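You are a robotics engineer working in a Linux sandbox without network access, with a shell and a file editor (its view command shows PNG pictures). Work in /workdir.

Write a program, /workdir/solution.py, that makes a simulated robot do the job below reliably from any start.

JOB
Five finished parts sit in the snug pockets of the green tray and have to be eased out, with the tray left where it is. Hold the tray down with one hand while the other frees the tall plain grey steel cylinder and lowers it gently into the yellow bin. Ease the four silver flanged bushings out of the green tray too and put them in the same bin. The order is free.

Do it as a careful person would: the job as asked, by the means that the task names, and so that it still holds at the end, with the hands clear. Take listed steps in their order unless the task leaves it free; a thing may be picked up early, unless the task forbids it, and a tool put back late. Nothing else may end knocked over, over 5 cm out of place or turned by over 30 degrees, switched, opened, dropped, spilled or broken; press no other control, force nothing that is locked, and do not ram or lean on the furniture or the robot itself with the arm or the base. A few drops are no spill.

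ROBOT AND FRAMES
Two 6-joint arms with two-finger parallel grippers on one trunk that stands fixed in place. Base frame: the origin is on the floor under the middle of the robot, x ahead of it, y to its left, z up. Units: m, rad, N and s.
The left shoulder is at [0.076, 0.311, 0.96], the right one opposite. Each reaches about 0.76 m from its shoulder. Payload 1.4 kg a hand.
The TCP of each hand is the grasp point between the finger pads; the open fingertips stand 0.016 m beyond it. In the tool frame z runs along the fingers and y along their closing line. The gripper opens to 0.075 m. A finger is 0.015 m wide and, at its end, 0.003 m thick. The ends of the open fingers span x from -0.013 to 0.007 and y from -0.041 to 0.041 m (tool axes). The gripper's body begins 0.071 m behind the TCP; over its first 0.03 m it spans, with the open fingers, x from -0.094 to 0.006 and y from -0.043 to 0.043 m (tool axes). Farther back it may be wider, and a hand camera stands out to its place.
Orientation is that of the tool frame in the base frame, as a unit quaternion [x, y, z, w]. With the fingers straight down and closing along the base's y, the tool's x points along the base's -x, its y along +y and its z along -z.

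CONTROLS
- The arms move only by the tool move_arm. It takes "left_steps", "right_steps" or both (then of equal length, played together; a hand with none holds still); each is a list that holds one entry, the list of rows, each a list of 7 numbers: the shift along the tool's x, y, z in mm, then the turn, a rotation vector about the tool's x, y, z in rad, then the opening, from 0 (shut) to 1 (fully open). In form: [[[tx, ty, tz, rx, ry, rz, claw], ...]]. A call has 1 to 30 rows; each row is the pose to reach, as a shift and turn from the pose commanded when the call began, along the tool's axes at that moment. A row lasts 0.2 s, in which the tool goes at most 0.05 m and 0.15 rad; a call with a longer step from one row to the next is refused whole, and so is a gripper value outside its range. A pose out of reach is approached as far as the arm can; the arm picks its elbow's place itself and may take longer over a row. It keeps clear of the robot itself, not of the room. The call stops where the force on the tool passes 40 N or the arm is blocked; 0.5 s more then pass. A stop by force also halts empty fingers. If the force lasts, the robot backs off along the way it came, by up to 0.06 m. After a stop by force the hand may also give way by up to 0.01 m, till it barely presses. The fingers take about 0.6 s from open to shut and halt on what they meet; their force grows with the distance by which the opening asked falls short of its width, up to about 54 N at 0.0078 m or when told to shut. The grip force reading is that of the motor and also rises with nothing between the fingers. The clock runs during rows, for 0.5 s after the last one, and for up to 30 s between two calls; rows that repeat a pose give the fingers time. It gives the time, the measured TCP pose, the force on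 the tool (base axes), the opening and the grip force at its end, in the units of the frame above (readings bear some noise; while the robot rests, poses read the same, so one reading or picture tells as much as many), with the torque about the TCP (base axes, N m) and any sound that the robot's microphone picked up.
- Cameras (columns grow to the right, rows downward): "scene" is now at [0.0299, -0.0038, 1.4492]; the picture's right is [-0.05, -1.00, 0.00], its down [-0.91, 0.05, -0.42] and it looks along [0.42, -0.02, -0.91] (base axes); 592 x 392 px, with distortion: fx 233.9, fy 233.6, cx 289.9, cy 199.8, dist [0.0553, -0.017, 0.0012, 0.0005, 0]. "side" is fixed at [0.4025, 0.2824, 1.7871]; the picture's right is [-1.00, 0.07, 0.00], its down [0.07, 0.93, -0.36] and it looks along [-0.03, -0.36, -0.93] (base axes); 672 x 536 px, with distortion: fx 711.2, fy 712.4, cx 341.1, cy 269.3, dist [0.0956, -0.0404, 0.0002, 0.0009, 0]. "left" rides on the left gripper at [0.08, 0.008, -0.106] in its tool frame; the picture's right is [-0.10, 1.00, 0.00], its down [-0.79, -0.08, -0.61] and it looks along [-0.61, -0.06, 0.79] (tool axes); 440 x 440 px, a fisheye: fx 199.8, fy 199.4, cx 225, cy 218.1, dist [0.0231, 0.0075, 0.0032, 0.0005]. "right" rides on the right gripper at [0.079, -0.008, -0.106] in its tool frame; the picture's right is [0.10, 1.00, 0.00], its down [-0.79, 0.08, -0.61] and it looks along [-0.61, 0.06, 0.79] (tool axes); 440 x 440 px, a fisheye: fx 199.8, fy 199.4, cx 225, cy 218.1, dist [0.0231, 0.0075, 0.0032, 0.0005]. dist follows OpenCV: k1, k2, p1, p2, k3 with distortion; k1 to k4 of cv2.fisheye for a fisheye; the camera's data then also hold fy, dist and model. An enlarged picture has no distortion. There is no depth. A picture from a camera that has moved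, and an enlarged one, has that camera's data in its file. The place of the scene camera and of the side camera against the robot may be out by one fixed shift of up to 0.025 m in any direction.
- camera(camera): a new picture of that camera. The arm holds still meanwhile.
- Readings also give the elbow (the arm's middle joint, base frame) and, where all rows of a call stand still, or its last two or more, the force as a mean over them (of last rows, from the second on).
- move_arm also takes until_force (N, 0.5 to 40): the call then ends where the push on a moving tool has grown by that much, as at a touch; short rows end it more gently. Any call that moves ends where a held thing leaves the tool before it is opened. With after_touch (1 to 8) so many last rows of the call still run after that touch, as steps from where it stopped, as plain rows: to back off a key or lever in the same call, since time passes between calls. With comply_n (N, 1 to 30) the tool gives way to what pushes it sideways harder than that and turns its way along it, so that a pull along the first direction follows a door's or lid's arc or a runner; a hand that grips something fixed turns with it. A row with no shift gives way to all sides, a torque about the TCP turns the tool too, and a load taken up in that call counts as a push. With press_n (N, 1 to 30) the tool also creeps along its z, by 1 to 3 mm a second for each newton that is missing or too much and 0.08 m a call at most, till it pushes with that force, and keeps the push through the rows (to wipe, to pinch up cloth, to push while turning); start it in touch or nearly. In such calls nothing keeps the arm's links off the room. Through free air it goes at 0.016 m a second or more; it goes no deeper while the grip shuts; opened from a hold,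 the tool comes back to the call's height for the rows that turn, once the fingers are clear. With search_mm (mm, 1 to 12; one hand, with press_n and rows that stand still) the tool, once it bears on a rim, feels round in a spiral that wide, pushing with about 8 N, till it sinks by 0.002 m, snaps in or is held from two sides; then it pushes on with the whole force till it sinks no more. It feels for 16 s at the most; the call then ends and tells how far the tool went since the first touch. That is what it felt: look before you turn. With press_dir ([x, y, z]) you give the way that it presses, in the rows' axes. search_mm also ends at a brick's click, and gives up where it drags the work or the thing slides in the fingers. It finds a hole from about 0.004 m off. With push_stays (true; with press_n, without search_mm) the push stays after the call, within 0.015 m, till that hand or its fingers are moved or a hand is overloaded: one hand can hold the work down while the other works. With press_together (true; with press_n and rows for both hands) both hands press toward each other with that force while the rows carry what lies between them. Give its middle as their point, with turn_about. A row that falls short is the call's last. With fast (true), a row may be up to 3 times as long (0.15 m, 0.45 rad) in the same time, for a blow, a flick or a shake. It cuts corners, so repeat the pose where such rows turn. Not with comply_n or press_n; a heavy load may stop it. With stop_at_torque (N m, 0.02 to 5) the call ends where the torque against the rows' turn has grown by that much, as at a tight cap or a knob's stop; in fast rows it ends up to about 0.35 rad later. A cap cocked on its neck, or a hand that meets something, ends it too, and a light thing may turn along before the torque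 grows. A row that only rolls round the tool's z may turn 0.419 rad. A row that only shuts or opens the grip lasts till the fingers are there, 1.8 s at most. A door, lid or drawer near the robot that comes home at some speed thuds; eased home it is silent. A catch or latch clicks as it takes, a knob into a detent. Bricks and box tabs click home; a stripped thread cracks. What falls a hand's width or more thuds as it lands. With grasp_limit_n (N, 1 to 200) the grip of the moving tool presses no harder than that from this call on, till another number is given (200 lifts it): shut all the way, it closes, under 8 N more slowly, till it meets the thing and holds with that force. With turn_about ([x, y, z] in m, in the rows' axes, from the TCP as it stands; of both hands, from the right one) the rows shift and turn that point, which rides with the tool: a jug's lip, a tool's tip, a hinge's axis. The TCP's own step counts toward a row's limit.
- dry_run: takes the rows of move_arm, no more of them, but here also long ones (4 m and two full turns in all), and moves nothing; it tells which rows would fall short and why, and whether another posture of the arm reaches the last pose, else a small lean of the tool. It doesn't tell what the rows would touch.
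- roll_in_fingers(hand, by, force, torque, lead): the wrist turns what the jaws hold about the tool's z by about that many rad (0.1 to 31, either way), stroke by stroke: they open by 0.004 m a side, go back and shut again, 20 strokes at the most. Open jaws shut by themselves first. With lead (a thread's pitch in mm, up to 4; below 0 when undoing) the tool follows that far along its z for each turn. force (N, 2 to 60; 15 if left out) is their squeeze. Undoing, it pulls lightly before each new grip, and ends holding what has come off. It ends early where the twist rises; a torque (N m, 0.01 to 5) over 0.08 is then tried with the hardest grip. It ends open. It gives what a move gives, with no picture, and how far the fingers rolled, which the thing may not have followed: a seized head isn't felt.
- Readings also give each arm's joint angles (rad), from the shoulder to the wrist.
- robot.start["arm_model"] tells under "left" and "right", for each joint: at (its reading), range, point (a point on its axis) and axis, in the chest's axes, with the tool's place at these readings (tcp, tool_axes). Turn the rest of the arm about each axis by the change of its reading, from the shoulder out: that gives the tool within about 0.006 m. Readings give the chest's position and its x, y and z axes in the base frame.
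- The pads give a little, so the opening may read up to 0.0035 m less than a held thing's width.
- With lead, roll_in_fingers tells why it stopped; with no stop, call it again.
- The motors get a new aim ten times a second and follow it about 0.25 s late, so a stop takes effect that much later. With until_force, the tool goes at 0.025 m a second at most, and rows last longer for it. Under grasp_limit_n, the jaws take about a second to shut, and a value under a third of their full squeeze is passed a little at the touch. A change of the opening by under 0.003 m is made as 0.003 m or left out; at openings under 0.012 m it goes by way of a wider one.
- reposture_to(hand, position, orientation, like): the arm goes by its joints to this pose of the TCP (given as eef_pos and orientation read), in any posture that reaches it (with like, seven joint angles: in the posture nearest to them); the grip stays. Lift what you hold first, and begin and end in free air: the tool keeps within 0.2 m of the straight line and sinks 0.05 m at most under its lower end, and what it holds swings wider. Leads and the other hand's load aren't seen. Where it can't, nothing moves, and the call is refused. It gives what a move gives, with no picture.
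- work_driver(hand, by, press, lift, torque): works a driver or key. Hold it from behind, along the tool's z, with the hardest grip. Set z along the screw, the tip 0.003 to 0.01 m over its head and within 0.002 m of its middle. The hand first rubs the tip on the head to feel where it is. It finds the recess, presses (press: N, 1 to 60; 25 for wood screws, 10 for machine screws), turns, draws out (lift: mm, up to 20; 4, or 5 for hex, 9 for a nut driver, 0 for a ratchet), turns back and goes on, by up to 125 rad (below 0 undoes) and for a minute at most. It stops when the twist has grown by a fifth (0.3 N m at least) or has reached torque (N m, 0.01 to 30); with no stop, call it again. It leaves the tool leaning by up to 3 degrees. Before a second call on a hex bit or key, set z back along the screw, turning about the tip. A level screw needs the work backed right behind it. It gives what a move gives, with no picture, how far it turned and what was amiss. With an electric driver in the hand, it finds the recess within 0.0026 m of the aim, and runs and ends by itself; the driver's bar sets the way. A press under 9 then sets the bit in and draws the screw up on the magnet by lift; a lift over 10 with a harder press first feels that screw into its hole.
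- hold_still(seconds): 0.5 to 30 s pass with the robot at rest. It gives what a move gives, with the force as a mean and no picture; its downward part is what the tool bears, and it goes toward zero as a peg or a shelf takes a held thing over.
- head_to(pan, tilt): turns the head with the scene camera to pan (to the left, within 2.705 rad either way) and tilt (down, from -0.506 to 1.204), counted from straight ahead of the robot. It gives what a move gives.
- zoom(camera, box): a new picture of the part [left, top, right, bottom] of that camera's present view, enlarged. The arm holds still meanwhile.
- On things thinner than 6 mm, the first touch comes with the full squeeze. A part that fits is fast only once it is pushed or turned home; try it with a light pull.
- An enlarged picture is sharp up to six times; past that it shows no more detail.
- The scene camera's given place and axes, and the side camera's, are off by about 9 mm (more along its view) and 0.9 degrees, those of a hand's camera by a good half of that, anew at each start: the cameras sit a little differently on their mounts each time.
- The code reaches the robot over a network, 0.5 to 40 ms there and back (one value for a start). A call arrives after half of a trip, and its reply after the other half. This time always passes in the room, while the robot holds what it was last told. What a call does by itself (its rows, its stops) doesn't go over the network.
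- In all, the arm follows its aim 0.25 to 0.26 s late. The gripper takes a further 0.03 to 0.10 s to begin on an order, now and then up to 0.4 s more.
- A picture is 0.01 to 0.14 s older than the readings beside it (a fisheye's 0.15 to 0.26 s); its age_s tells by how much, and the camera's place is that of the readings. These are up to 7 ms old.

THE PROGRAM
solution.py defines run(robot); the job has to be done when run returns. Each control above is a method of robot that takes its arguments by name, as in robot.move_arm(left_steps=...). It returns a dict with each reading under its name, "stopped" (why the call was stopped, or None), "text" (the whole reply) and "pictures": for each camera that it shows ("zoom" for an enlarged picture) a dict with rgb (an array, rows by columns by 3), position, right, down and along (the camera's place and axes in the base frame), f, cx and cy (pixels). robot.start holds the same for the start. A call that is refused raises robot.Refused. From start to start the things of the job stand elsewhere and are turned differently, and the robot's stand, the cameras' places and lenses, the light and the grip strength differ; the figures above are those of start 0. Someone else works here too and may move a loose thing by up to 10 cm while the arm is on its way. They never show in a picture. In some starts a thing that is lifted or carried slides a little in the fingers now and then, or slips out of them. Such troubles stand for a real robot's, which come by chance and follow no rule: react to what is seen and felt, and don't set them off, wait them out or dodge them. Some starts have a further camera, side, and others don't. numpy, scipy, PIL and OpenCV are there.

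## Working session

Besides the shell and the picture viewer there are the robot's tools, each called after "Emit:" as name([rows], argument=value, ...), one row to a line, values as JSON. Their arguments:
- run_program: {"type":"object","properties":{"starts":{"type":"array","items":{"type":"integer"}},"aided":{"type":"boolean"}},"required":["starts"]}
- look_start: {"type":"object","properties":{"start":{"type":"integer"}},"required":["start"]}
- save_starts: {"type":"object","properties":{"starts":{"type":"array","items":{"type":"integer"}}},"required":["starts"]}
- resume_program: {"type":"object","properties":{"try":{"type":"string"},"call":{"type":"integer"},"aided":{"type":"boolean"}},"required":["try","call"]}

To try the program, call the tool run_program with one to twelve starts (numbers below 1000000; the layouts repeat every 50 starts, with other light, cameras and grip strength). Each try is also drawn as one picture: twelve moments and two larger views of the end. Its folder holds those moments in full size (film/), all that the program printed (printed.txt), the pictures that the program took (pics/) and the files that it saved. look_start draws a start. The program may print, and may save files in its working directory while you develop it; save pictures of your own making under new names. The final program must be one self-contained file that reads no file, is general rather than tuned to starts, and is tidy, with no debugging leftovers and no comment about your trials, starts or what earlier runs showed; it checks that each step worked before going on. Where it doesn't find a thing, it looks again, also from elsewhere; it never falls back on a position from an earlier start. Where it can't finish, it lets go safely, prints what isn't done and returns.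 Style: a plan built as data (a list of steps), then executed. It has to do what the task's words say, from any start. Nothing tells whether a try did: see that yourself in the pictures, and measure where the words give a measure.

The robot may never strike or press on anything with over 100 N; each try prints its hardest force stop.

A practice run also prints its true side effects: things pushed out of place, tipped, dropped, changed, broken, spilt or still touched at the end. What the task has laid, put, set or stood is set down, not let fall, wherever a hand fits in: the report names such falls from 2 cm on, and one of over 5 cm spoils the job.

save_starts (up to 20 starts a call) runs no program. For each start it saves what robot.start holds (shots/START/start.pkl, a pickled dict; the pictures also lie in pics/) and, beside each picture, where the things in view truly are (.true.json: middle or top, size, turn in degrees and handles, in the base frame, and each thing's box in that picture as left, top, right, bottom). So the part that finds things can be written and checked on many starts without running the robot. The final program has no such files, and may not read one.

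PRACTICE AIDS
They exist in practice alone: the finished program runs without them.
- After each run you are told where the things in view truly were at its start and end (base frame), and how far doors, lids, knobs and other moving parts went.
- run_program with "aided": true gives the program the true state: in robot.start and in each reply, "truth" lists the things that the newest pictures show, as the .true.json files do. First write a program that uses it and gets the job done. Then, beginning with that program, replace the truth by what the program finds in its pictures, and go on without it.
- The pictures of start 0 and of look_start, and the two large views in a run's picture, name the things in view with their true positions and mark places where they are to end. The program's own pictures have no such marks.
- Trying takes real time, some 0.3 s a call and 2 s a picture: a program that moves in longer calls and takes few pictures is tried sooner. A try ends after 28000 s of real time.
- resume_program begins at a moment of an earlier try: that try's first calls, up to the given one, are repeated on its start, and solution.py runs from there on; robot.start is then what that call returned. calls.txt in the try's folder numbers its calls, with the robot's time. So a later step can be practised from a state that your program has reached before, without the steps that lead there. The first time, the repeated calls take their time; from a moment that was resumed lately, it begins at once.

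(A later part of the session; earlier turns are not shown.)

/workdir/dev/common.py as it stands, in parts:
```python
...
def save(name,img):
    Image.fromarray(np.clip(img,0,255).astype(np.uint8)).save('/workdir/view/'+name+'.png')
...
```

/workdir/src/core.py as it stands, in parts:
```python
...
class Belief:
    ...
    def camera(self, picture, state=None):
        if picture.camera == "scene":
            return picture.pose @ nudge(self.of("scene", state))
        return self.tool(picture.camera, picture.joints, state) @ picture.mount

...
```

Emit:
run_program(starts=[363,364,365,366,367,368,369,370,371,372,373,374])

```text
start 363: the program ran to its end; ended at 1040 s after 489 calls; force stops 0; side effects: none; picture: runs/042_start363/film.png
truly, at the start (base frame, m): pocket tray middle [0.52, 0.237, 0.723], turned -90.0 degrees; steel blank middle [0.495, 0.161, 0.749], turned -90.0 degrees; parts bin middle [0.461, -0.146, 0.777], turned -17.0 degrees; flanged bushing middle [0.495, 0.262, 0.732], turned -90.0 degrees; flanged bushing middle [0.545, 0.262, 0.732], turned -90.0 degrees; flanged bushing middle [0.545, 0.212, 0.732], turned -90.0 degrees; flanged bushing middle [0.545, 0.313, 0.732], turned -90.0 degrees; bench scale tare button middle [0.639, -0.315, 0.734], slid to -0.0 (shut 0.0, open 0.002); bench scale middle [0.725, -0.26, 0.724], turned -90.0 degrees
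truly, at the end (base frame, m): pocket tray middle [0.52, 0.238, 0.723], turned -89.0 degrees; steel blank middle [0.448, -0.128, 0.742], turned -16.0 degrees; parts bin middle [0.461, -0.146, 0.777], turned -17.0 degrees; flanged bushing middle [0.494, -0.174, 0.732], turned -99.0 degrees; flanged bushing middle [0.445, -0.212, 0.735], turned -122.0 degrees; flanged bushing middle [0.413, -0.182, 0.732], turned -4.0 degrees; flanged bushing middle [0.446, -0.212, 0.761], turned -143.0 degrees
truly, parts that move: bench scale tare button slides from 0 (shut) to 2 (open) mm: -0 at the start, -0 to -0 on the way, -0 at the end; gauge lifting lever turns from 0 (shut) to 60 (open) degrees: 0 at the start, 0 to 0 on the way, 0 at the end; gauge power button slides from 0 (shut) to 3 (open) mm: -0 at the start, -0 to -0 on the way, -0 at the end; gauge plunger slides from 0 (shut) to 21 (open) mm: -0 at the start, -0 to -0 on the way, -0 at the end
put part 1 of 5 into the bin: the steel cylinder slipped out of the right hand
put part 3 of 5 into the bin: the flanged bushing slipped out of the right hand
put part 4 of 5 into the bin: the flanged bushing slipped out of the left hand
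All five parts are in the bin.

start 364: the program ran to its end; ended at 579 s after 289 calls; force stops 0; side effects: none; picture: runs/042_start364/film.png
truly, at the start (base frame, m): pocket tray middle [0.52, 0.122, 0.723], turned -90.0 degrees; steel blank middle [0.495, 0.046, 0.749], turned -90.0 degrees; parts bin middle [0.494, -0.321, 0.777], turned 173.0 degrees; flanged bushing middle [0.495, 0.147, 0.732], turned -90.0 degrees; flanged bushing middle [0.545, 0.147, 0.732], turned -90.0 degrees; flanged bushing middle [0.545, 0.097, 0.732], turned -90.0 degrees; flanged bushing middle [0.545, 0.198, 0.732], turned -90.0 degrees
truly, at the end (base frame, m): pocket tray middle [0.521, 0.121, 0.723], turned -90.0 degrees; steel blank middle [0.484, -0.391, 0.749], turned 105.0 degrees; parts bin middle [0.488, -0.338, 0.777], turned 177.0 degrees; flanged bushing middle [0.471, -0.305, 0.732], turned 107.0 degrees; flanged bushing middle [0.53, -0.293, 0.732], turned 152.0 degrees; flanged bushing middle [0.492, -0.256, 0.732], turned -52.0 degrees; flanged bushing middle [0.507, -0.335, 0.732], turned 138.0 degrees
truly, parts that move: bench scale tare button slides from 0 (shut) to 2 (open) mm: -0 at the start, -0 to -0 on the way, -0 at the end; gauge lifting lever turns from 0 (shut) to 60 (open) degrees: 0 at the start, 0 to 0 on the way, 0 at the end; gauge power button slides from 0 (shut) to 3 (open) mm: -0 at the start, -0 to -0 on the way, -0 at the end; gauge plunger slides from 0 (shut) to 21 (open) mm: -0 at the start, -0 to -0 on the way, -0 at the end
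put part 1 of 5 into the bin: the right hand has met something on its way down
put part 1 of 5 into the bin: the bin has been moved
All five parts are in the bin.

start 365: the program ran to its end; ended at 569 s after 268 calls; force stops 0; side effects: none; picture: runs/042_start365/film.png
truly, at the start (base frame, m): pocket tray middle [0.52, 0.052, 0.723], turned -90.0 degrees; steel blank middle [0.495, -0.024, 0.749], turned -90.0 degrees; parts bin middle [0.502, -0.359, 0.777], turned -171.0 degrees; flanged bushing middle [0.495, 0.077, 0.732], turned -90.0 degrees; flanged bushing middle [0.545, 0.077, 0.732], turned -90.0 degrees; flanged bushing middle [0.545, 0.027, 0.732], turned -90.0 degrees; flanged bushing middle [0.545, 0.128, 0.732], turned -90.0 degrees
truly, at the end (base frame, m): pocket tray middle [0.519, 0.052, 0.723], turned -90.0 degrees; steel blank middle [0.516, -0.437, 0.749], turned 87.0 degrees; parts bin middle [0.502, -0.359, 0.777], turned -171.0 degrees; flanged bushing middle [0.489, -0.376, 0.732], turned -153.0 degrees; flanged bushing middle [0.521, -0.338, 0.732], turned 157.0 degrees; flanged bushing middle [0.477, -0.312, 0.732], turned -125.0 degrees; flanged bushing middle [0.514, -0.273, 0.732], turned -60.0 degrees
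truly, parts that move: bench scale tare button slides from 0 (shut) to 2 (open) mm: -0 at the start, -0 to -0 on the way, -0 at the end; gauge lifting lever turns from 0 (shut) to 60 (open) degrees: 0 at the start, 0 to 0 on the way, 0 at the end; gauge plunger slides from 0 (shut) to 21 (open) mm: -0 at the start, -0 to -0 on the way, -0 at the end; gauge power button slides from 0 (shut) to 3 (open) mm: -0 at the start, -0 to -0 on the way, -0 at the end
put part 3 of 5 into the bin: the flanged bushing slipped out of the right hand
All five parts are in the bin.

start 366: the program ran to its end; ended at 496 s after 253 calls; force stops 0; side effects: none; picture: runs/042_start366/film.png
truly, at the start (base frame, m): pocket tray middle [0.52, 0.214, 0.723], turned -90.0 degrees; steel blank middle [0.495, 0.138, 0.749], turned -90.0 degrees; parts bin middle [0.553, -0.052, 0.777], turned 87.0 degrees; flanged bushing middle [0.495, 0.239, 0.732], turned -90.0 degrees; flanged bushing middle [0.545, 0.239, 0.732], turned -90.0 degrees; flanged bushing middle [0.545, 0.189, 0.732], turned -90.0 degrees; flanged bushing middle [0.545, 0.29, 0.732], turned -90.0 degrees; bench scale tare button middle [0.639, -0.315, 0.734], slid to -0.0 (shut 0.0, open 0.002); bench scale middle [0.725, -0.26, 0.724], turned -90.0 degrees
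truly, at the end (base frame, m): pocket tray middle [0.52, 0.213, 0.723], turned -90.0 degrees; steel blank middle [0.621, 0.002, 0.749], turned 7.0 degrees; parts bin middle [0.536, 0.009, 0.777], turned 86.0 degrees; flanged bushing middle [0.507, 0.048, 0.732], turned 134.0 degrees; flanged bushing middle [0.46, -0.006, 0.732], turned -47.0 degrees; flanged bushing middle [0.57, 0.044, 0.732], turned -138.0 degrees; flanged bushing middle [0.572, -0.013, 0.732], turned -66.0 degrees
truly, parts that move: bench scale tare button slides from 0 (shut) to 2 (open) mm: -0 at the start, -0 to -0 on the way, -0 at the end; gauge lifting lever turns from 0 (shut) to 60 (open) degrees: 0 at the start, 0 to 0 on the way, 0 at the end; gauge power button slides from 0 (shut) to 3 (open) mm: -0 at the start, -0 to -0 on the way, -0 at the end; gauge plunger slides from 0 (shut) to 21 (open) mm: -0 at the start, -0 to -0 on the way, -0 at the end
put part 1 of 5 into the bin: the bin is not where it was
All five parts are in the bin.

start 367: the program ran to its end; ended at 449 s after 216 calls; force stops 0; side effects: none; picture: runs/042_start367/film.png
truly, at the start (base frame, m): pocket tray middle [0.52, 0.0, 0.723], turned -90.0 degrees; steel blank middle [0.495, -0.076, 0.749], turned -90.0 degrees; parts bin middle [0.462, -0.439, 0.777], turned -90.0 degrees; flanged bushing middle [0.495, 0.025, 0.732], turned -90.0 degrees; flanged bushing middle [0.545, 0.025, 0.732], turned -90.0 degrees; flanged bushing middle [0.545, -0.025, 0.732], turned -90.0 degrees; flanged bushing middle [0.545, 0.076, 0.732], turned -90.0 degrees
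truly, at the end (base frame, m): pocket tray middle [0.519, 0.0, 0.723], turned -90.0 degrees; steel blank middle [0.428, -0.401, 0.749], turned -123.0 degrees; parts bin middle [0.462, -0.439, 0.777], turned -90.0 degrees; flanged bushing middle [0.48, -0.441, 0.732], turned -137.0 degrees; flanged bushing middle [0.4, -0.461, 0.732], turned -133.0 degrees; flanged bushing middle [0.531, -0.481, 0.732], turned 168.0 degrees; flanged bushing middle [0.529, -0.422, 0.732], turned -138.0 degrees
truly, parts that move: bench scale tare button slides from 0 (shut) to 2 (open) mm: -0 at the start, -0 to -0 on the way, -0 at the end; gauge lifting lever turns from 0 (shut) to 60 (open) degrees: 0 at the start, 0 to 0 on the way, 0 at the end; gauge power button slides from 0 (shut) to 3 (open) mm: -0 at the start, -0 to -0 on the way, -0 at the end; gauge plunger slides from 0 (shut) to 21 (open) mm: -0 at the start, -0 to -0 on the way, -0 at the end
All five parts are in the bin.

start 368: the program ran to its end; ended at 730 s after 348 calls; force stops 0; side effects: none; picture: runs/042_start368/film.png
truly, at the start (base frame, m): pocket tray middle [0.52, 0.163, 0.723], turned -90.0 degrees; steel blank middle [0.495, 0.087, 0.749], turned -90.0 degrees; parts bin middle [0.477, -0.215, 0.777], turned 170.0 degrees; flanged bushing middle [0.495, 0.188, 0.732], turned -90.0 degrees; flanged bushing middle [0.545, 0.188, 0.732], turned -90.0 degrees; flanged bushing middle [0.545, 0.138, 0.732], turned -90.0 degrees; flanged bushing middle [0.545, 0.239, 0.732], turned -90.0 degrees; bench scale tare button middle [0.639, -0.315, 0.734], slid to -0.0 (shut 0.0, open 0.002); bench scale middle [0.725, -0.26, 0.724], turned -90.0 degrees
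truly, at the end (base frame, m): pocket tray middle [0.52, 0.163, 0.723], turned -89.0 degrees; steel blank middle [0.479, -0.246, 0.749], turned -148.0 degrees; parts bin middle [0.477, -0.215, 0.777], turned 170.0 degrees; flanged bushing middle [0.518, -0.212, 0.732], turned -128.0 degrees; flanged bushing middle [0.53, -0.162, 0.732], turned -73.0 degrees; flanged bushing middle [0.477, -0.128, 0.732], turned -75.0 degrees; flanged bushing middle [0.486, -0.182, 0.732], turned -137.0 degrees
truly, parts that move: bench scale tare button slides from 0 (shut) to 2 (open) mm: -0 at the start, -0 to -0 on the way, -0 at the end; gauge lifting lever turns from 0 (shut) to 60 (open) degrees: 0 at the start, 0 to 0 on the way, 0 at the end; gauge power button slides from 0 (shut) to 3 (open) mm: -0 at the start, -0 to -0 on the way, -0 at the end; gauge plunger slides from 0 (shut) to 21 (open) mm: -0 at the start, -0 to -0 on the way, -0 at the end
put part 1 of 5 into the bin: the steel cylinder slipped out of the right hand
put part 3 of 5 into the bin: the bin is not where it was
All five parts are in the bin.

start 369: the program ran to its end; ended at 450 s after 242 calls; force stops 0; side effects: none; picture: runs/042_start369/film.png
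truly, at the start (base frame, m): pocket tray middle [0.57, 0.048, 0.723], turned -90.0 degrees; steel blank middle [0.545, -0.028, 0.749], turned -90.0 degrees; parts bin middle [0.537, -0.205, 0.777], turned -10.0 degrees; flanged bushing middle [0.545, 0.073, 0.732], turned -90.0 degrees; flanged bushing middle [0.595, 0.073, 0.732], turned -90.0 degrees; flanged bushing middle [0.595, 0.023, 0.732], turned -90.0 degrees; flanged bushing middle [0.595, 0.124, 0.732], turned -90.0 degrees
truly, at the end (base frame, m): pocket tray middle [0.568, 0.049, 0.723], turned -90.0 degrees; steel blank middle [0.551, -0.128, 0.749], turned 22.0 degrees; parts bin middle [0.537, -0.205, 0.777], turned -10.0 degrees; flanged bushing middle [0.532, -0.252, 0.732], turned -72.0 degrees; flanged bushing middle [0.565, -0.296, 0.732], turned 155.0 degrees; flanged bushing middle [0.541, -0.188, 0.732], turned -31.0 degrees; flanged bushing middle [0.575, -0.23, 0.732], turned -63.0 degrees
truly, parts that move: bench scale tare button slides from 0 (shut) to 2 (open) mm: -0 at the start, -0 to -0 on the way, -0 at the end; gauge lifting lever turns from 0 (shut) to 60 (open) degrees: 0 at the start, 0 to 0 on the way, 0 at the end; gauge power button slides from 0 (shut) to 3 (open) mm: -0 at the start, -0 to -0 on the way, -0 at the end; gauge plunger slides from 0 (shut) to 21 (open) mm: -0 at the start, -0 to -0 on the way, -0 at the end
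All five parts are in the bin.

start 370: the program ran to its end; ended at 462 s after 214 calls; force stops 0; side effects: none; picture: runs/042_start370/film.png
truly, at the start (base frame, m): pocket tray middle [0.486, 0.08, 0.723], turned -90.0 degrees; steel blank middle [0.461, 0.004, 0.749], turned -90.0 degrees; parts bin middle [0.453, -0.302, 0.777], turned -31.0 degrees; flanged bushing middle [0.461, 0.105, 0.732], turned -90.0 degrees; flanged bushing middle [0.511, 0.105, 0.732], turned -90.0 degrees; flanged bushing middle [0.511, 0.055, 0.732], turned -90.0 degrees; flanged bushing middle [0.511, 0.156, 0.732], turned -90.0 degrees
truly, at the end (base frame, m): pocket tray middle [0.485, 0.08, 0.723], turned -90.0 degrees; steel blank middle [0.401, -0.311, 0.749], turned -65.0 degrees; parts bin middle [0.453, -0.302, 0.777], turned -31.0 degrees; flanged bushing middle [0.463, -0.288, 0.732], turned -95.0 degrees; flanged bushing middle [0.44, -0.367, 0.732], turned -99.0 degrees; flanged bushing middle [0.525, -0.269, 0.732], turned -147.0 degrees; flanged bushing middle [0.472, -0.241, 0.732], turned -88.0 degrees
truly, parts that move: bench scale tare button slides from 0 (shut) to 2 (open) mm: -0 at the start, -0 to -0 on the way, -0 at the end; gauge lifting lever turns from 0 (shut) to 60 (open) degrees: 0 at the start, 0 to 0 on the way, 0 at the end; gauge power button slides from 0 (shut) to 3 (open) mm: -0 at the start, -0 to -0 on the way, -0 at the end; gauge plunger slides from 0 (shut) to 21 (open) mm: -0 at the start, -0 to -0 on the way, -0 at the end
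All five parts are in the bin.

start 371: the program ran to its end; ended at 614 s after 291 calls; force stops 0; side effects: none; picture: runs/042_start371/film.png
truly, at the start (base frame, m): pocket tray middle [0.52, 0.142, 0.723], turned -90.0 degrees; steel blank middle [0.495, 0.066, 0.749], turned -90.0 degrees; parts bin middle [0.494, -0.094, 0.777], turned -69.0 degrees; flanged bushing middle [0.495, 0.167, 0.732], turned -90.0 degrees; flanged bushing middle [0.545, 0.167, 0.732], turned -90.0 degrees; flanged bushing middle [0.545, 0.117, 0.732], turned -90.0 degrees; flanged bushing middle [0.545, 0.218, 0.732], turned -90.0 degrees; bench scale tare button middle [0.639, -0.365, 0.734], slid to -0.0 (shut 0.0, open 0.002); bench scale middle [0.725, -0.31, 0.724], turned -90.0 degrees
truly, at the end (base frame, m): pocket tray middle [0.52, 0.14, 0.723], turned -91.0 degrees; steel blank middle [0.572, -0.065, 0.749], turned -58.0 degrees; parts bin middle [0.494, -0.094, 0.777], turned -69.0 degrees; flanged bushing middle [0.539, -0.122, 0.732], turned -40.0 degrees; flanged bushing middle [0.431, -0.098, 0.732], turned -96.0 degrees; flanged bushing middle [0.489, -0.075, 0.732], turned -110.0 degrees; flanged bushing middle [0.479, -0.143, 0.732], turned -65.0 degrees
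truly, parts that move: bench scale tare button slides from 0 (shut) to 2 (open) mm: -0 at the start, -0 to -0 on the way, -0 at the end; gauge lifting lever turns from 0 (shut) to 60 (open) degrees: 0 at the start, 0 to 0 on the way, 0 at the end; gauge power button slides from 0 (shut) to 3 (open) mm: -0 at the start, -0 to -0 on the way, -0 at the end; gauge plunger slides from 0 (shut) to 21 (open) mm: -0 at the start, -0 to -0 on the way, -0 at the end
put part 3 of 5 into the bin: the flanged bushing slipped out of the right hand
All five parts are in the bin.

start 372: the program ran to its end; ended at 567 s after 289 calls; force stops 0; side effects: none; picture: runs/042_start372/film.png
truly, at the start (base frame, m): pocket tray middle [0.57, 0.119, 0.723], turned -90.0 degrees; steel blank middle [0.545, 0.043, 0.749], turned -90.0 degrees; parts bin middle [0.467, -0.292, 0.777], turned 6.0 degrees; flanged bushing middle [0.545, 0.144, 0.732], turned -90.0 degrees; flanged bushing middle [0.595, 0.144, 0.732], turned -90.0 degrees; flanged bushing middle [0.595, 0.094, 0.732], turned -90.0 degrees; flanged bushing middle [0.595, 0.195, 0.732], turned -90.0 degrees
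truly, at the end (base frame, m): pocket tray middle [0.567, 0.119, 0.723], turned -90.0 degrees; steel blank middle [0.485, -0.226, 0.749], turned -120.0 degrees; parts bin middle [0.467, -0.292, 0.777], turned 6.0 degrees; flanged bushing middle [0.45, -0.327, 0.732], turned -71.0 degrees; flanged bushing middle [0.479, -0.377, 0.732], turned 161.0 degrees; flanged bushing middle [0.516, -0.34, 0.732], turned 149.0 degrees; flanged bushing middle [0.427, -0.269, 0.732], turned -138.0 degrees
truly, parts that move: bench scale tare button slides from 0 (shut) to 2 (open) mm: -0 at the start, -0 to -0 on the way, -0 at the end; gauge lifting lever turns from 0 (shut) to 60 (open) degrees: 0 at the start, 0 to 0 on the way, 0 at the end; gauge power button slides from 0 (shut) to 3 (open) mm: -0 at the start, -0 to -0 on the way, -0 at the end; gauge plunger slides from 0 (shut) to 21 (open) mm: -0 at the start, -0 to -0 on the way, -0 at the end
All five parts are in the bin.

start 373: the program ran to its end; ended at 586 s after 278 calls; force stops 0; side effects: none; picture: runs/042_start373/film.png
truly, at the start (base frame, m): pocket tray middle [0.52, 0.206, 0.723], turned -90.0 degrees; steel blank middle [0.495, 0.13, 0.749], turned -90.0 degrees; parts bin middle [0.477, -0.003, 0.777], turned -97.0 degrees; flanged bushing middle [0.495, 0.231, 0.732], turned -90.0 degrees; flanged bushing middle [0.545, 0.231, 0.732], turned -90.0 degrees; flanged bushing middle [0.545, 0.181, 0.732], turned -90.0 degrees; flanged bushing middle [0.545, 0.282, 0.732], turned -90.0 degrees; bench scale tare button middle [0.639, -0.315, 0.734], slid to -0.0 (shut 0.0, open 0.002); bench scale middle [0.725, -0.26, 0.724], turned -90.0 degrees
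truly, at the end (base frame, m): pocket tray middle [0.519, 0.205, 0.723], turned -89.0 degrees; steel blank middle [0.398, 0.004, 0.749], turned -146.0 degrees; parts bin middle [0.477, -0.003, 0.777], turned -97.0 degrees; flanged bushing middle [0.469, 0.023, 0.732], turned -131.0 degrees; flanged bushing middle [0.527, 0.029, 0.732], turned -137.0 degrees; flanged bushing middle [0.544, -0.035, 0.732], turned -105.0 degrees; flanged bushing middle [0.489, -0.025, 0.732], turned -54.0 degrees
truly, parts that move: bench scale tare button slides from 0 (shut) to 2 (open) mm: -0 at the start, -0 to -0 on the way, -0 at the end; gauge lifting lever turns from 0 (shut) to 60 (open) degrees: 0 at the start, 0 to 0 on the way, 0 at the end; gauge power button slides from 0 (shut) to 3 (open) mm: -0 at the start, -0 to -0 on the way, -0 at the end; gauge plunger slides from 0 (shut) to 21 (open) mm: -0 at the start, -0 to -0 on the way, -0 at the end
All five parts are in the bin.

start 374: the program ran to its end; ended at 637 s after 287 calls; force stops 0; side effects: none; picture: runs/042_start374/film.png
truly, at the start (base frame, m): pocket tray middle [0.47, 0.011, 0.723], turned -90.0 degrees; steel blank middle [0.445, -0.065, 0.749], turned -90.0 degrees; parts bin middle [0.414, -0.368, 0.777], turned 140.0 degrees; flanged bushing middle [0.445, 0.036, 0.732], turned -90.0 degrees; flanged bushing middle [0.495, 0.036, 0.732], turned -90.0 degrees; flanged bushing middle [0.495, -0.014, 0.732], turned -90.0 degrees; flanged bushing middle [0.495, 0.087, 0.732], turned -90.0 degrees; bench scale tare button middle [0.589, -0.365, 0.734], slid to -0.0 (shut 0.0, open 0.002); reject tray middle [0.607, 0.351, 0.735], turned -90.0 degrees
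truly, at the end (base frame, m): pocket tray middle [0.472, 0.009, 0.723], turned -90.0 degrees; steel blank middle [0.362, -0.428, 0.749], turned -2.0 degrees; parts bin middle [0.414, -0.368, 0.777], turned 140.0 degrees; flanged bushing middle [0.47, -0.305, 0.732], turned -123.0 degrees; flanged bushing middle [0.46, -0.352, 0.732], turned -164.0 degrees; flanged bushing middle [0.407, -0.318, 0.732], turned 179.0 degrees; flanged bushing middle [0.394, -0.37, 0.732], turned 172.0 degrees
truly, parts that move: bench scale tare button slides from 0 (shut) to 2 (open) mm: -0 at the start, -0 to -0 on the way, -0 at the end; gauge lifting lever turns from 0 (shut) to 60 (open) degrees: 0 at the start, 0 to 0 on the way, 0 at the end; gauge power button slides from 0 (shut) to 3 (open) mm: -0 at the start, -0 to -0 on the way, -0 at the end; gauge plunger slides from 0 (shut) to 21 (open) mm: -0 at the start, -0 to -0 on the way, -0 at the end
put part 2 of 5 into the bin: the flanged bushing slipped out of the right hand
All five parts are in the bin.
```

View /workdir/runs/042_start364/film.png

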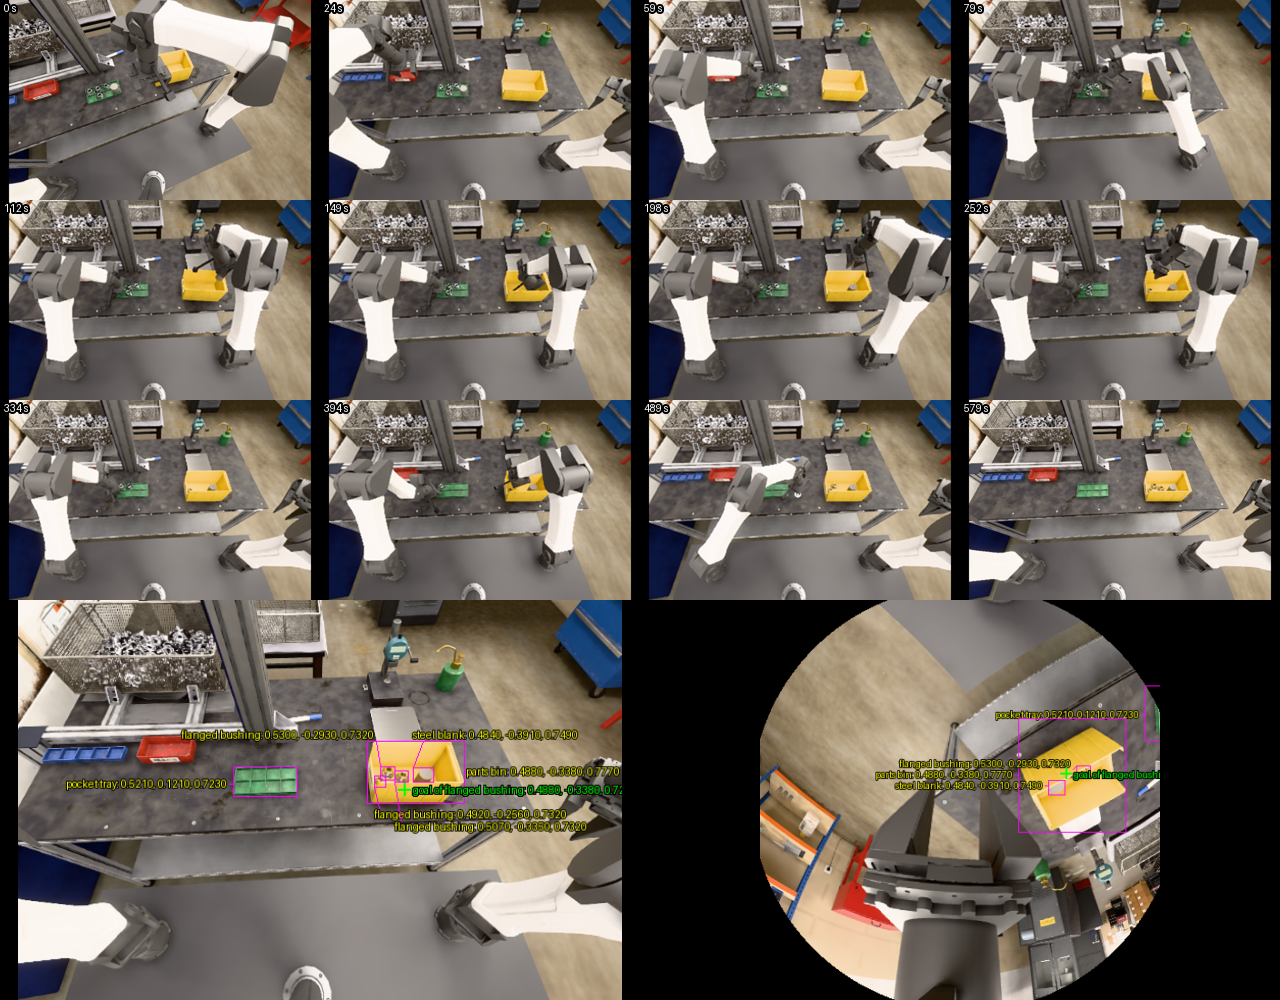

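View /workdir/runs/042_start363/film.png

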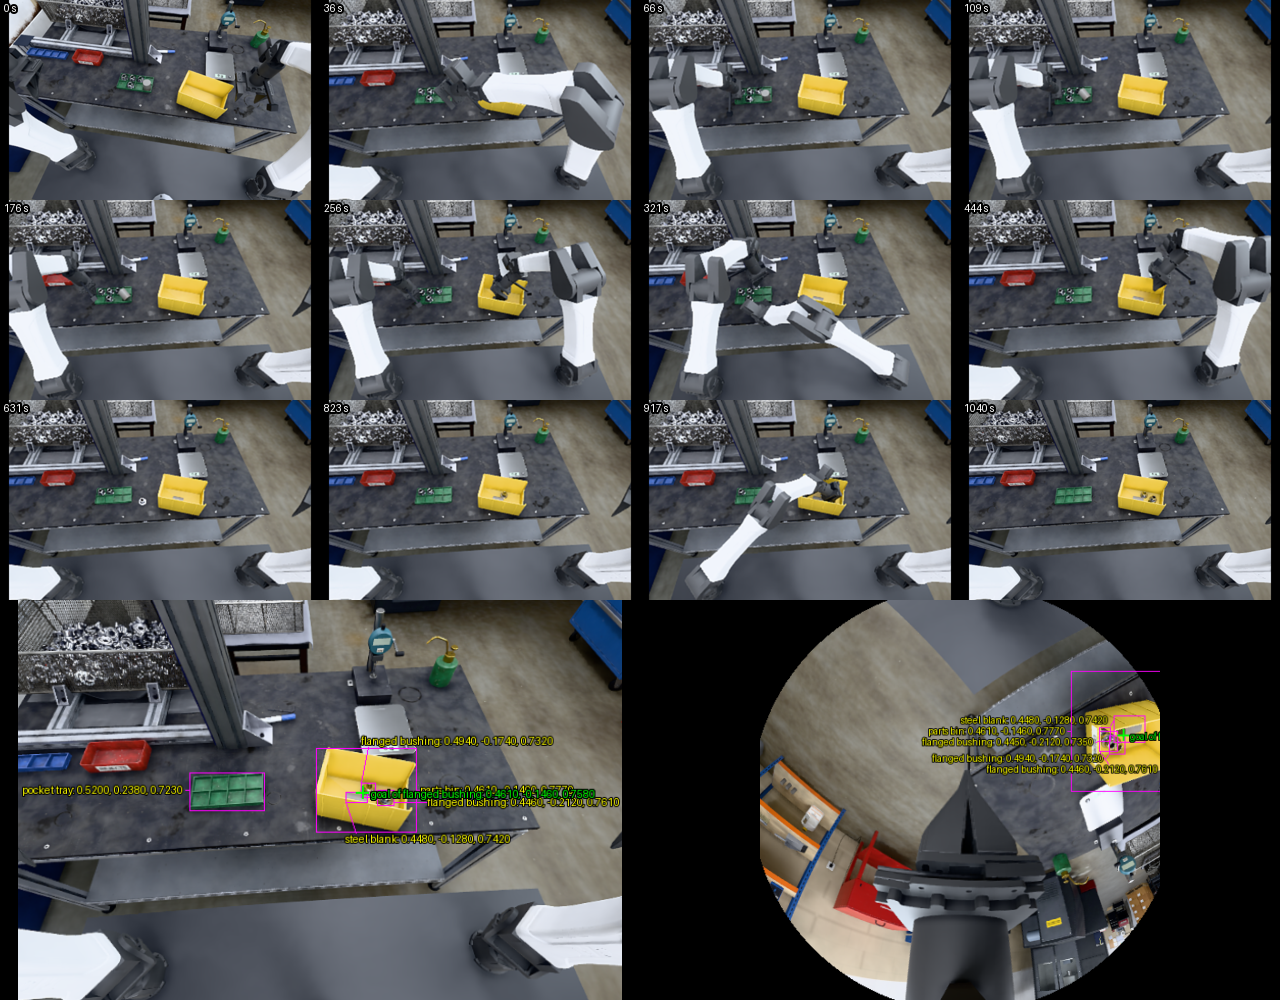

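```bash
cd /workdir/runs/042_start364; ls; ls pics | head -80; sed -n 40,110p calls.txt | cut -c1-220
```

```text
calls.txt
film
film.png
pics
printed.txt
solution.py
000_left.json
000_left.png
000_right.json
000_right.png
000_scene.json
000_scene.png
000_side.json
000_side.png
002_zoom.json
002_zoom.png
004_zoom.json
004_zoom.png
007_zoom.json
007_zoom.png
009_zoom.json
009_zoom.png
011_scene.json
011_scene.png
012_zoom.json
012_zoom.png
013_zoom.json
013_zoom.png
016_zoom.json
016_zoom.png
017_left.json
017_left.png
019_left.json
019_left.png
026_zoom.json
026_zoom.png
027_right.json
027_right.png
030_right.json
030_right.png
032_zoom.json
032_zoom.png
033_zoom.json
033_zoom.png
037_zoom.json
037_zoom.png
038_left.json
038_left.png
042_left.json
042_left.png
051_zoom.json
051_zoom.png
054_zoom.json
054_zoom.png
055_right.json
055_right.png
058_right.json
058_right.png
064_zoom.json
064_zoom.png
070_zoom.json
070_zoom.png
071_right.json
071_right.png
077_zoom.json
077_zoom.png
079_zoom.json
079_zoom.png
082_zoom.json
082_zoom.png
083_right.json
083_right.png
086_right.json
086_right.png
090_right.json
090_right.png
103_zoom.json
103_zoom.png
111_zoom.json
111_zoom.png
112_left.json
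112_left.png
115_left.json
115_left.png
123_zoom.json
123_zoom.png
40 72.5 s move_arm
41 76.2 s move_arm
42 76.2 s zoom
43 78.6 s move_arm
44 78.6 s zoom
45 78.8 s camera
46 80.2 s move_arm
47 82.1 s move_arm
48 82.1 s camera
49 85.2 s move_arm
50 86.5 s move_arm
51 91.2 s move_arm
52 91.2 s zoom
53 102.2 s move_arm
54 107.1 s move_arm
55 112.0 s move_arm
56 112.0 s zoom
57 112.4 s camera
58 113.9 s move_arm
59 116.7 s move_arm
60 117.8 s move_arm
61 121.6 s move_arm
62 121.6 s zoom
63 123.4 s move_arm
64 123.4 s zoom
65 132.3 s move_arm
66 132.3 s zoom
67 132.7 s camera
68 134.2 s move_arm
69 136.9 s move_arm
70 136.9 s camera
71 138.1 s move_arm
72 140.4 s move_arm
73 140.4 s camera
74 141.7 s move_arm
75 143.8 s move_arm
76 145.7 s move_arm
77 147.1 s move_arm
78 148.6 s move_arm
79 149.9 s move_arm
80 151.2 s move_arm
81 153.0 s move_arm
82 156.3 s move_arm
83 159.8 s move_arm
84 159.8 s zoom
85 174.7 s move_arm
86 176.0 s move_arm
87 177.4 s move_arm
88 181.1 s move_arm
89 184.2 s move_arm
90 184.2 s zoom
91 184.5 s camera
92 185.8 s move_arm
93 187.7 s move_arm
94 187.7 s camera
95 189.9 s move_arm
96 191.2 s move_arm
97 192.6 s move_arm
98 193.5 s move_arm
99 197.9 s move_arm
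100 202.0 s move_arm
101 202.0 s zoom
102 202.3 s camera
103 203.7 s move_arm
104 206.0 s move_arm
105 206.0 s camera
106 208.3 s move_arm
107 209.4 s move_arm
108 210.7 s move_arm
109 214.8 s move_arm
110 214.9 s zoom
```

```bash
cd /workdir/runs/042_start364/pics; python - <<'E'
from PIL import Image, ImageDraw
names=['064_zoom','070_zoom','071_right','077_zoom','082_zoom','083_right']
W=Image.new('RGB',(1500,1000))
for i,n in enumerate(names):
    im=Image.open(n+'.png').convert('RGB'); s=500/max(im.size); im=im.resize((int(im.width*s),int(im.height*s)))
    ImageDraw.Draw(im).text((4,4),n,fill=(255,0,0))
    W.paste(im,(i%3*500,i//3*500))
W.save('/workdir/view/a364.png')
E
```

```text
(no output)
```

View /workdir/view/a364.png

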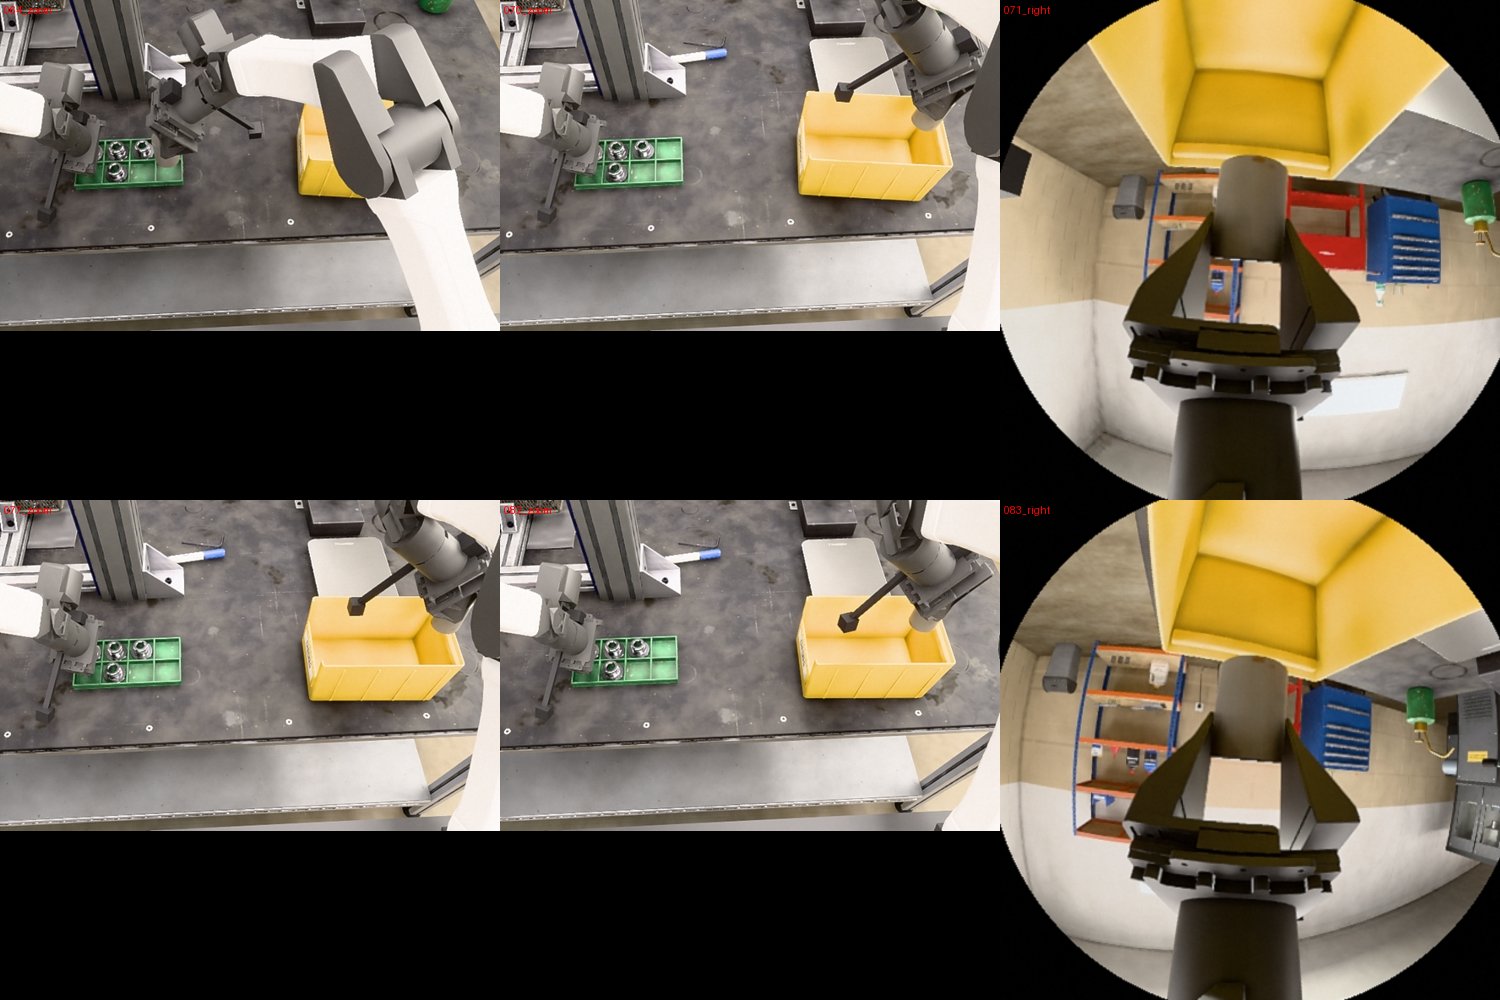

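```bash
cd /workdir/runs; grep -l "met something\|does not get down" 0[34]*/printed.txt | while read f; do echo $f; grep "met something\|does not get down" $f; done; ls -d 03[5-9]* 04* | wc -l
cp /workdir/solution.py /workdir/dev/final_042.py
cat > /workdir/solution.py <<'E'
def run(robot):
    r = robot.camera(camera="scene")
    for t in r["truth"]:
        print(t)
E
```

```text
037_start313/printed.txt
put part 1 of 5 into the bin: the steel cylinder does not get down to its spot
put part 1 of 5 into the bin: the steel cylinder does not get down to its spot
put part 1 of 5 into the bin: the steel cylinder does not get down to its spot
put part 1 of 5 into the bin: the steel cylinder does not get down to its spot
put part 1 of 5 into the bin: the steel cylinder does not get down to its spot
037_start316/printed.txt
put part 1 of 5 into the bin: the steel cylinder does not get down to its spot
put part 1 of 5 into the bin: the steel cylinder does not get down to its spot
put part 1 of 5 into the bin: the steel cylinder does not get down to its spot
put part 1 of 5 into the bin: the right hand has met something on its way down
037_start318/printed.txt
put part 2 of 5 into the bin: the flanged bushing does not get down to its spot
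put part 2 of 5 into the bin: the flanged bushing does not get down to its spot
042_start364/printed.txt
put part 1 of 5 into the bin: the right hand has met something on its way down
90
```

Emit:
resume_program(try="042_start364", call=58, aided=true)

```text
start 364: the program ran to its end; ended at 114 s after 1 calls; force stops 0; side effects: pack tray is still touched; spare blank is still touched; picture: runs/043_start364/film.png
truly, at the start (base frame, m): pocket tray middle [0.52, 0.122, 0.723], turned -90.0 degrees; steel blank middle [0.495, 0.046, 0.749], turned -90.0 degrees; parts bin middle [0.494, -0.321, 0.777], turned 173.0 degrees; flanged bushing middle [0.495, 0.147, 0.732], turned -90.0 degrees; flanged bushing middle [0.545, 0.147, 0.732], turned -90.0 degrees; flanged bushing middle [0.545, 0.097, 0.732], turned -90.0 degrees; flanged bushing middle [0.545, 0.198, 0.732], turned -90.0 degrees
truly, at the end (base frame, m): pocket tray middle [0.52, 0.122, 0.723], turned -90.0 degrees; steel blank middle [0.48, -0.413, 0.891], turned 85.0 degrees; parts bin middle [0.494, -0.321, 0.777], turned 173.0 degrees; flanged bushing middle [0.495, 0.147, 0.732], turned -90.0 degrees; flanged bushing middle [0.545, 0.147, 0.732], turned -90.0 degrees; flanged bushing middle [0.545, 0.097, 0.732], turned -90.0 degrees; flanged bushing middle [0.545, 0.198, 0.732], turned -90.0 degrees; bench scale tare button middle [0.639, -0.415, 0.734], slid to -0.0 (shut 0.0, open 0.002); bench scale middle [0.725, -0.36, 0.724], turned -90.0 degrees; reject tray middle [0.657, 0.462, 0.735], turned -90.0 degrees; marker pen middle [0.8, -0.018, 0.724], turned -82.0 degrees; gauge lifting lever middle [0.885, -0.393, 0.9], turned to 0.0 degrees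 (shut 0.0, open 60.0); hex key middle [0.86, -0.038, 0.717], turned -102.0 degrees; gauge power button middle [0.912, -0.35, 0.881], slid to -0.0 (shut 0.0, open 0.003)
truly, parts that move: bench scale tare button slides from 0 (shut) to 2 (open) mm: -0 at the start, -0 to -0 on the way, -0 at the end; gauge lifting lever turns from 0 (shut) to 60 (open) degrees: 0 at the start, 0 to 0 on the way, 0 at the end; gauge power button slides from 0 (shut) to 3 (open) mm: -0 at the start, -0 to -0 on the way, -0 at the end; gauge plunger slides from 0 (shut) to 21 (open) mm: -0 at the start, -0 to -0 on the way, -0 at the end
{'name': 'pocket tray', 'centre': [0.52, 0.122, 0.723], 'size': [0.205, 0.104, 0.016], 'yaw': -90.0, 'tilt': 0, 'foot_top_z': [0.715, 0.731]}
{'name': 'steel blank', 'centre': [0.48, -0.413, 0.891], 'size': [0.045, 0.045, 0.06], 'yaw': 85.0, 'tilt': 1, 'foot_top_z': [0.86, 0.921]}
{'name': 'parts bin', 'centre': [0.494, -0.321, 0.777], 'size': [0.15, 0.235, 0.125], 'yaw': 173.0, 'tilt': 0, 'foot_top_z': [0.715, 0.84], 'handles': [[0.507, -0.207, 0.78]]}
{'name': 'flanged bushing', 'centre': [0.495, 0.147, 0.732], 'size': [0.044, 0.044, 0.026], 'yaw': -90.0, 'tilt': 0, 'foot_top_z': [0.719, 0.745]}
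{'name': 'flanged bushing', 'centre': [0.545, 0.147, 0.732], 'size': [0.044, 0.044, 0.026], 'yaw': -90.0, 'tilt': 0, 'foot_top_z': [0.719, 0.745]}
{'name': 'flanged bushing', 'centre': [0.545, 0.097, 0.732], 'size': [0.044, 0.044, 0.026], 'yaw': -90.0, 'tilt': 0, 'foot_top_z': [0.719, 0.745]}
{'name': 'flanged bushing', 'centre': [0.545, 0.198, 0.732], 'size': [0.044, 0.044, 0.026], 'yaw': -90.0, 'tilt': 0, 'foot_top_z': [0.719, 0.745]}
{'name': 'bench scale tare button', 'centre': [0.639, -0.415, 0.734], 'handles': [[0.639, -0.415, 0.736]], 'moves': 'slides', 'axis': [0.0, 0.0, -1.0], 'now': -0.0, 'shut_open': [0.0, 0.002]}
{'name': 'bench scale', 'centre': [0.725, -0.36, 0.724], 'size': [0.17, 0.22, 0.018], 'yaw': -90.0, 'tilt': 0, 'foot_top_z': [0.715, 0.733]}
{'name': 'reject tray', 'centre': [0.657, 0.462, 0.735], 'size': [0.17, 0.09, 0.04], 'yaw': -90.0, 'tilt': 0, 'foot_top_z': [0.715, 0.755]}
{'name': 'marker pen', 'centre': [0.8, -0.018, 0.724], 'size': [0.135, 0.02, 0.018], 'yaw': -82.0, 'tilt': 0, 'foot_top_z': [0.715, 0.733]}
{'name': 'gauge lifting lever', 'centre': [0.885, -0.393, 0.9], 'handles': [[0.86, -0.396, 0.9]], 'moves': 'turns', 'axis': [0.0, -1.0, 0.0], 'pivot': [0.93, -0.39, 0.9], 'now': 0.0, 'shut_open': [0.0, 60.0]}
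{'name': 'hex key', 'centre': [0.86, -0.038, 0.717], 'size': [0.095, 0.036, 0.005], 'yaw': -102.0, 'tilt': 0, 'foot_top_z': [0.715, 0.72], 'handles': [[0.847, -0.026, 0.717]]}
{'name': 'gauge power button', 'centre': [0.912, -0.35, 0.881], 'handles': [[0.911, -0.35, 0.881]], 'moves': 'slides', 'axis': [1.0, 0.0, 0.0], 'now': -0.0, 'shut_open': [0.0, 0.003]}
```

Emit:
resume_program(try="042_start364", call=59, aided=true)

```text
start 364: the program ran to its end; ended at 117 s after 1 calls; force stops 0; side effects: pack tray is still touched; spare blank is still touched; picture: runs/044_start364/film.png
truly, at the start (base frame, m): pocket tray middle [0.52, 0.122, 0.723], turned -90.0 degrees; steel blank middle [0.495, 0.046, 0.749], turned -90.0 degrees; parts bin middle [0.494, -0.321, 0.777], turned 173.0 degrees; flanged bushing middle [0.495, 0.147, 0.732], turned -90.0 degrees; flanged bushing middle [0.545, 0.147, 0.732], turned -90.0 degrees; flanged bushing middle [0.545, 0.097, 0.732], turned -90.0 degrees; flanged bushing middle [0.545, 0.198, 0.732], turned -90.0 degrees
truly, at the end (base frame, m): pocket tray middle [0.52, 0.122, 0.723], turned -90.0 degrees; steel blank middle [0.479, -0.427, 0.867], turned 87.0 degrees; parts bin middle [0.49, -0.332, 0.786], turned 176.0 degrees; flanged bushing middle [0.495, 0.147, 0.732], turned -90.0 degrees; flanged bushing middle [0.545, 0.147, 0.732], turned -90.0 degrees; flanged bushing middle [0.545, 0.097, 0.732], turned -90.0 degrees; flanged bushing middle [0.545, 0.198, 0.732], turned -90.0 degrees; bench scale tare button middle [0.639, -0.415, 0.734], slid to -0.0 (shut 0.0, open 0.002); bench scale middle [0.725, -0.36, 0.724], turned -90.0 degrees; reject tray middle [0.657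, 0.462, 0.735], turned -90.0 degrees; marker pen middle [0.8, -0.018, 0.724], turned -82.0 degrees; gauge lifting lever middle [0.885, -0.393, 0.9], turned to 0.0 degrees (shut 0.0, open 60.0); hex key middle [0.86, -0.038, 0.717], turned -102.0 degrees; gauge power button middle [0.912, -0.35, 0.881], slid to -0.0 (shut 0.0, open 0.003)
truly, parts that move: bench scale tare button slides from 0 (shut) to 2 (open) mm: -0 at the start, -0 to -0 on the way, -0 at the end; gauge lifting lever turns from 0 (shut) to 60 (open) degrees: 0 at the start, 0 to 0 on the way, 0 at the end; gauge power button slides from 0 (shut) to 3 (open) mm: -0 at the start, -0 to -0 on the way, -0 at the end
{'name': 'pocket tray', 'centre': [0.52, 0.122, 0.723], 'size': [0.205, 0.104, 0.016], 'yaw': -90.0, 'tilt': 0, 'foot_top_z': [0.715, 0.731]}
{'name': 'steel blank', 'centre': [0.479, -0.427, 0.867], 'size': [0.045, 0.045, 0.06], 'yaw': 87.0, 'tilt': 7, 'foot_top_z': [0.834, 0.899]}
{'name': 'parts bin', 'centre': [0.49, -0.332, 0.786], 'size': [0.15, 0.235, 0.125], 'yaw': 176.0, 'tilt': 5, 'foot_top_z': [0.715, 0.858], 'handles': [[0.498, -0.218, 0.797]]}
{'name': 'flanged bushing', 'centre': [0.495, 0.147, 0.732], 'size': [0.044, 0.044, 0.026], 'yaw': -90.0, 'tilt': 0, 'foot_top_z': [0.719, 0.745]}
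{'name': 'flanged bushing', 'centre': [0.545, 0.147, 0.732], 'size': [0.044, 0.044, 0.026], 'yaw': -90.0, 'tilt': 0, 'foot_top_z': [0.719, 0.745]}
{'name': 'flanged bushing', 'centre': [0.545, 0.097, 0.732], 'size': [0.044, 0.044, 0.026], 'yaw': -90.0, 'tilt': 0, 'foot_top_z': [0.719, 0.745]}
{'name': 'flanged bushing', 'centre': [0.545, 0.198, 0.732], 'size': [0.044, 0.044, 0.026], 'yaw': -90.0, 'tilt': 0, 'foot_top_z': [0.719, 0.745]}
{'name': 'bench scale tare button', 'centre': [0.639, -0.415, 0.734], 'handles': [[0.639, -0.415, 0.736]], 'moves': 'slides', 'axis': [0.0, 0.0, -1.0], 'now': -0.0, 'shut_open': [0.0, 0.002]}
{'name': 'bench scale', 'centre': [0.725, -0.36, 0.724], 'size': [0.17, 0.22, 0.018], 'yaw': -90.0, 'tilt': 0, 'foot_top_z': [0.715, 0.733]}
{'name': 'reject tray', 'centre': [0.657, 0.462, 0.735], 'size': [0.17, 0.09, 0.04], 'yaw': -90.0, 'tilt': 0, 'foot_top_z': [0.715, 0.755]}
{'name': 'marker pen', 'centre': [0.8, -0.018, 0.724], 'size': [0.135, 0.02, 0.018], 'yaw': -82.0, 'tilt': 0, 'foot_top_z': [0.715, 0.733]}
{'name': 'gauge lifting lever', 'centre': [0.885, -0.393, 0.9], 'handles': [[0.86, -0.396, 0.9]], 'moves': 'turns', 'axis': [0.0, -1.0, 0.0], 'pivot': [0.93, -0.39, 0.9], 'now': 0.0, 'shut_open': [0.0, 60.0]}
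{'name': 'hex key', 'centre': [0.86, -0.038, 0.717], 'size': [0.095, 0.036, 0.005], 'yaw': -102.0, 'tilt': 0, 'foot_top_z': [0.715, 0.72], 'handles': [[0.847, -0.026, 0.717]]}
{'name': 'gauge power button', 'centre': [0.912, -0.35, 0.881], 'handles': [[0.911, -0.35, 0.881]], 'moves': 'slides', 'axis': [1.0, 0.0, 0.0], 'now': -0.0, 'shut_open': [0.0, 0.003]}
```

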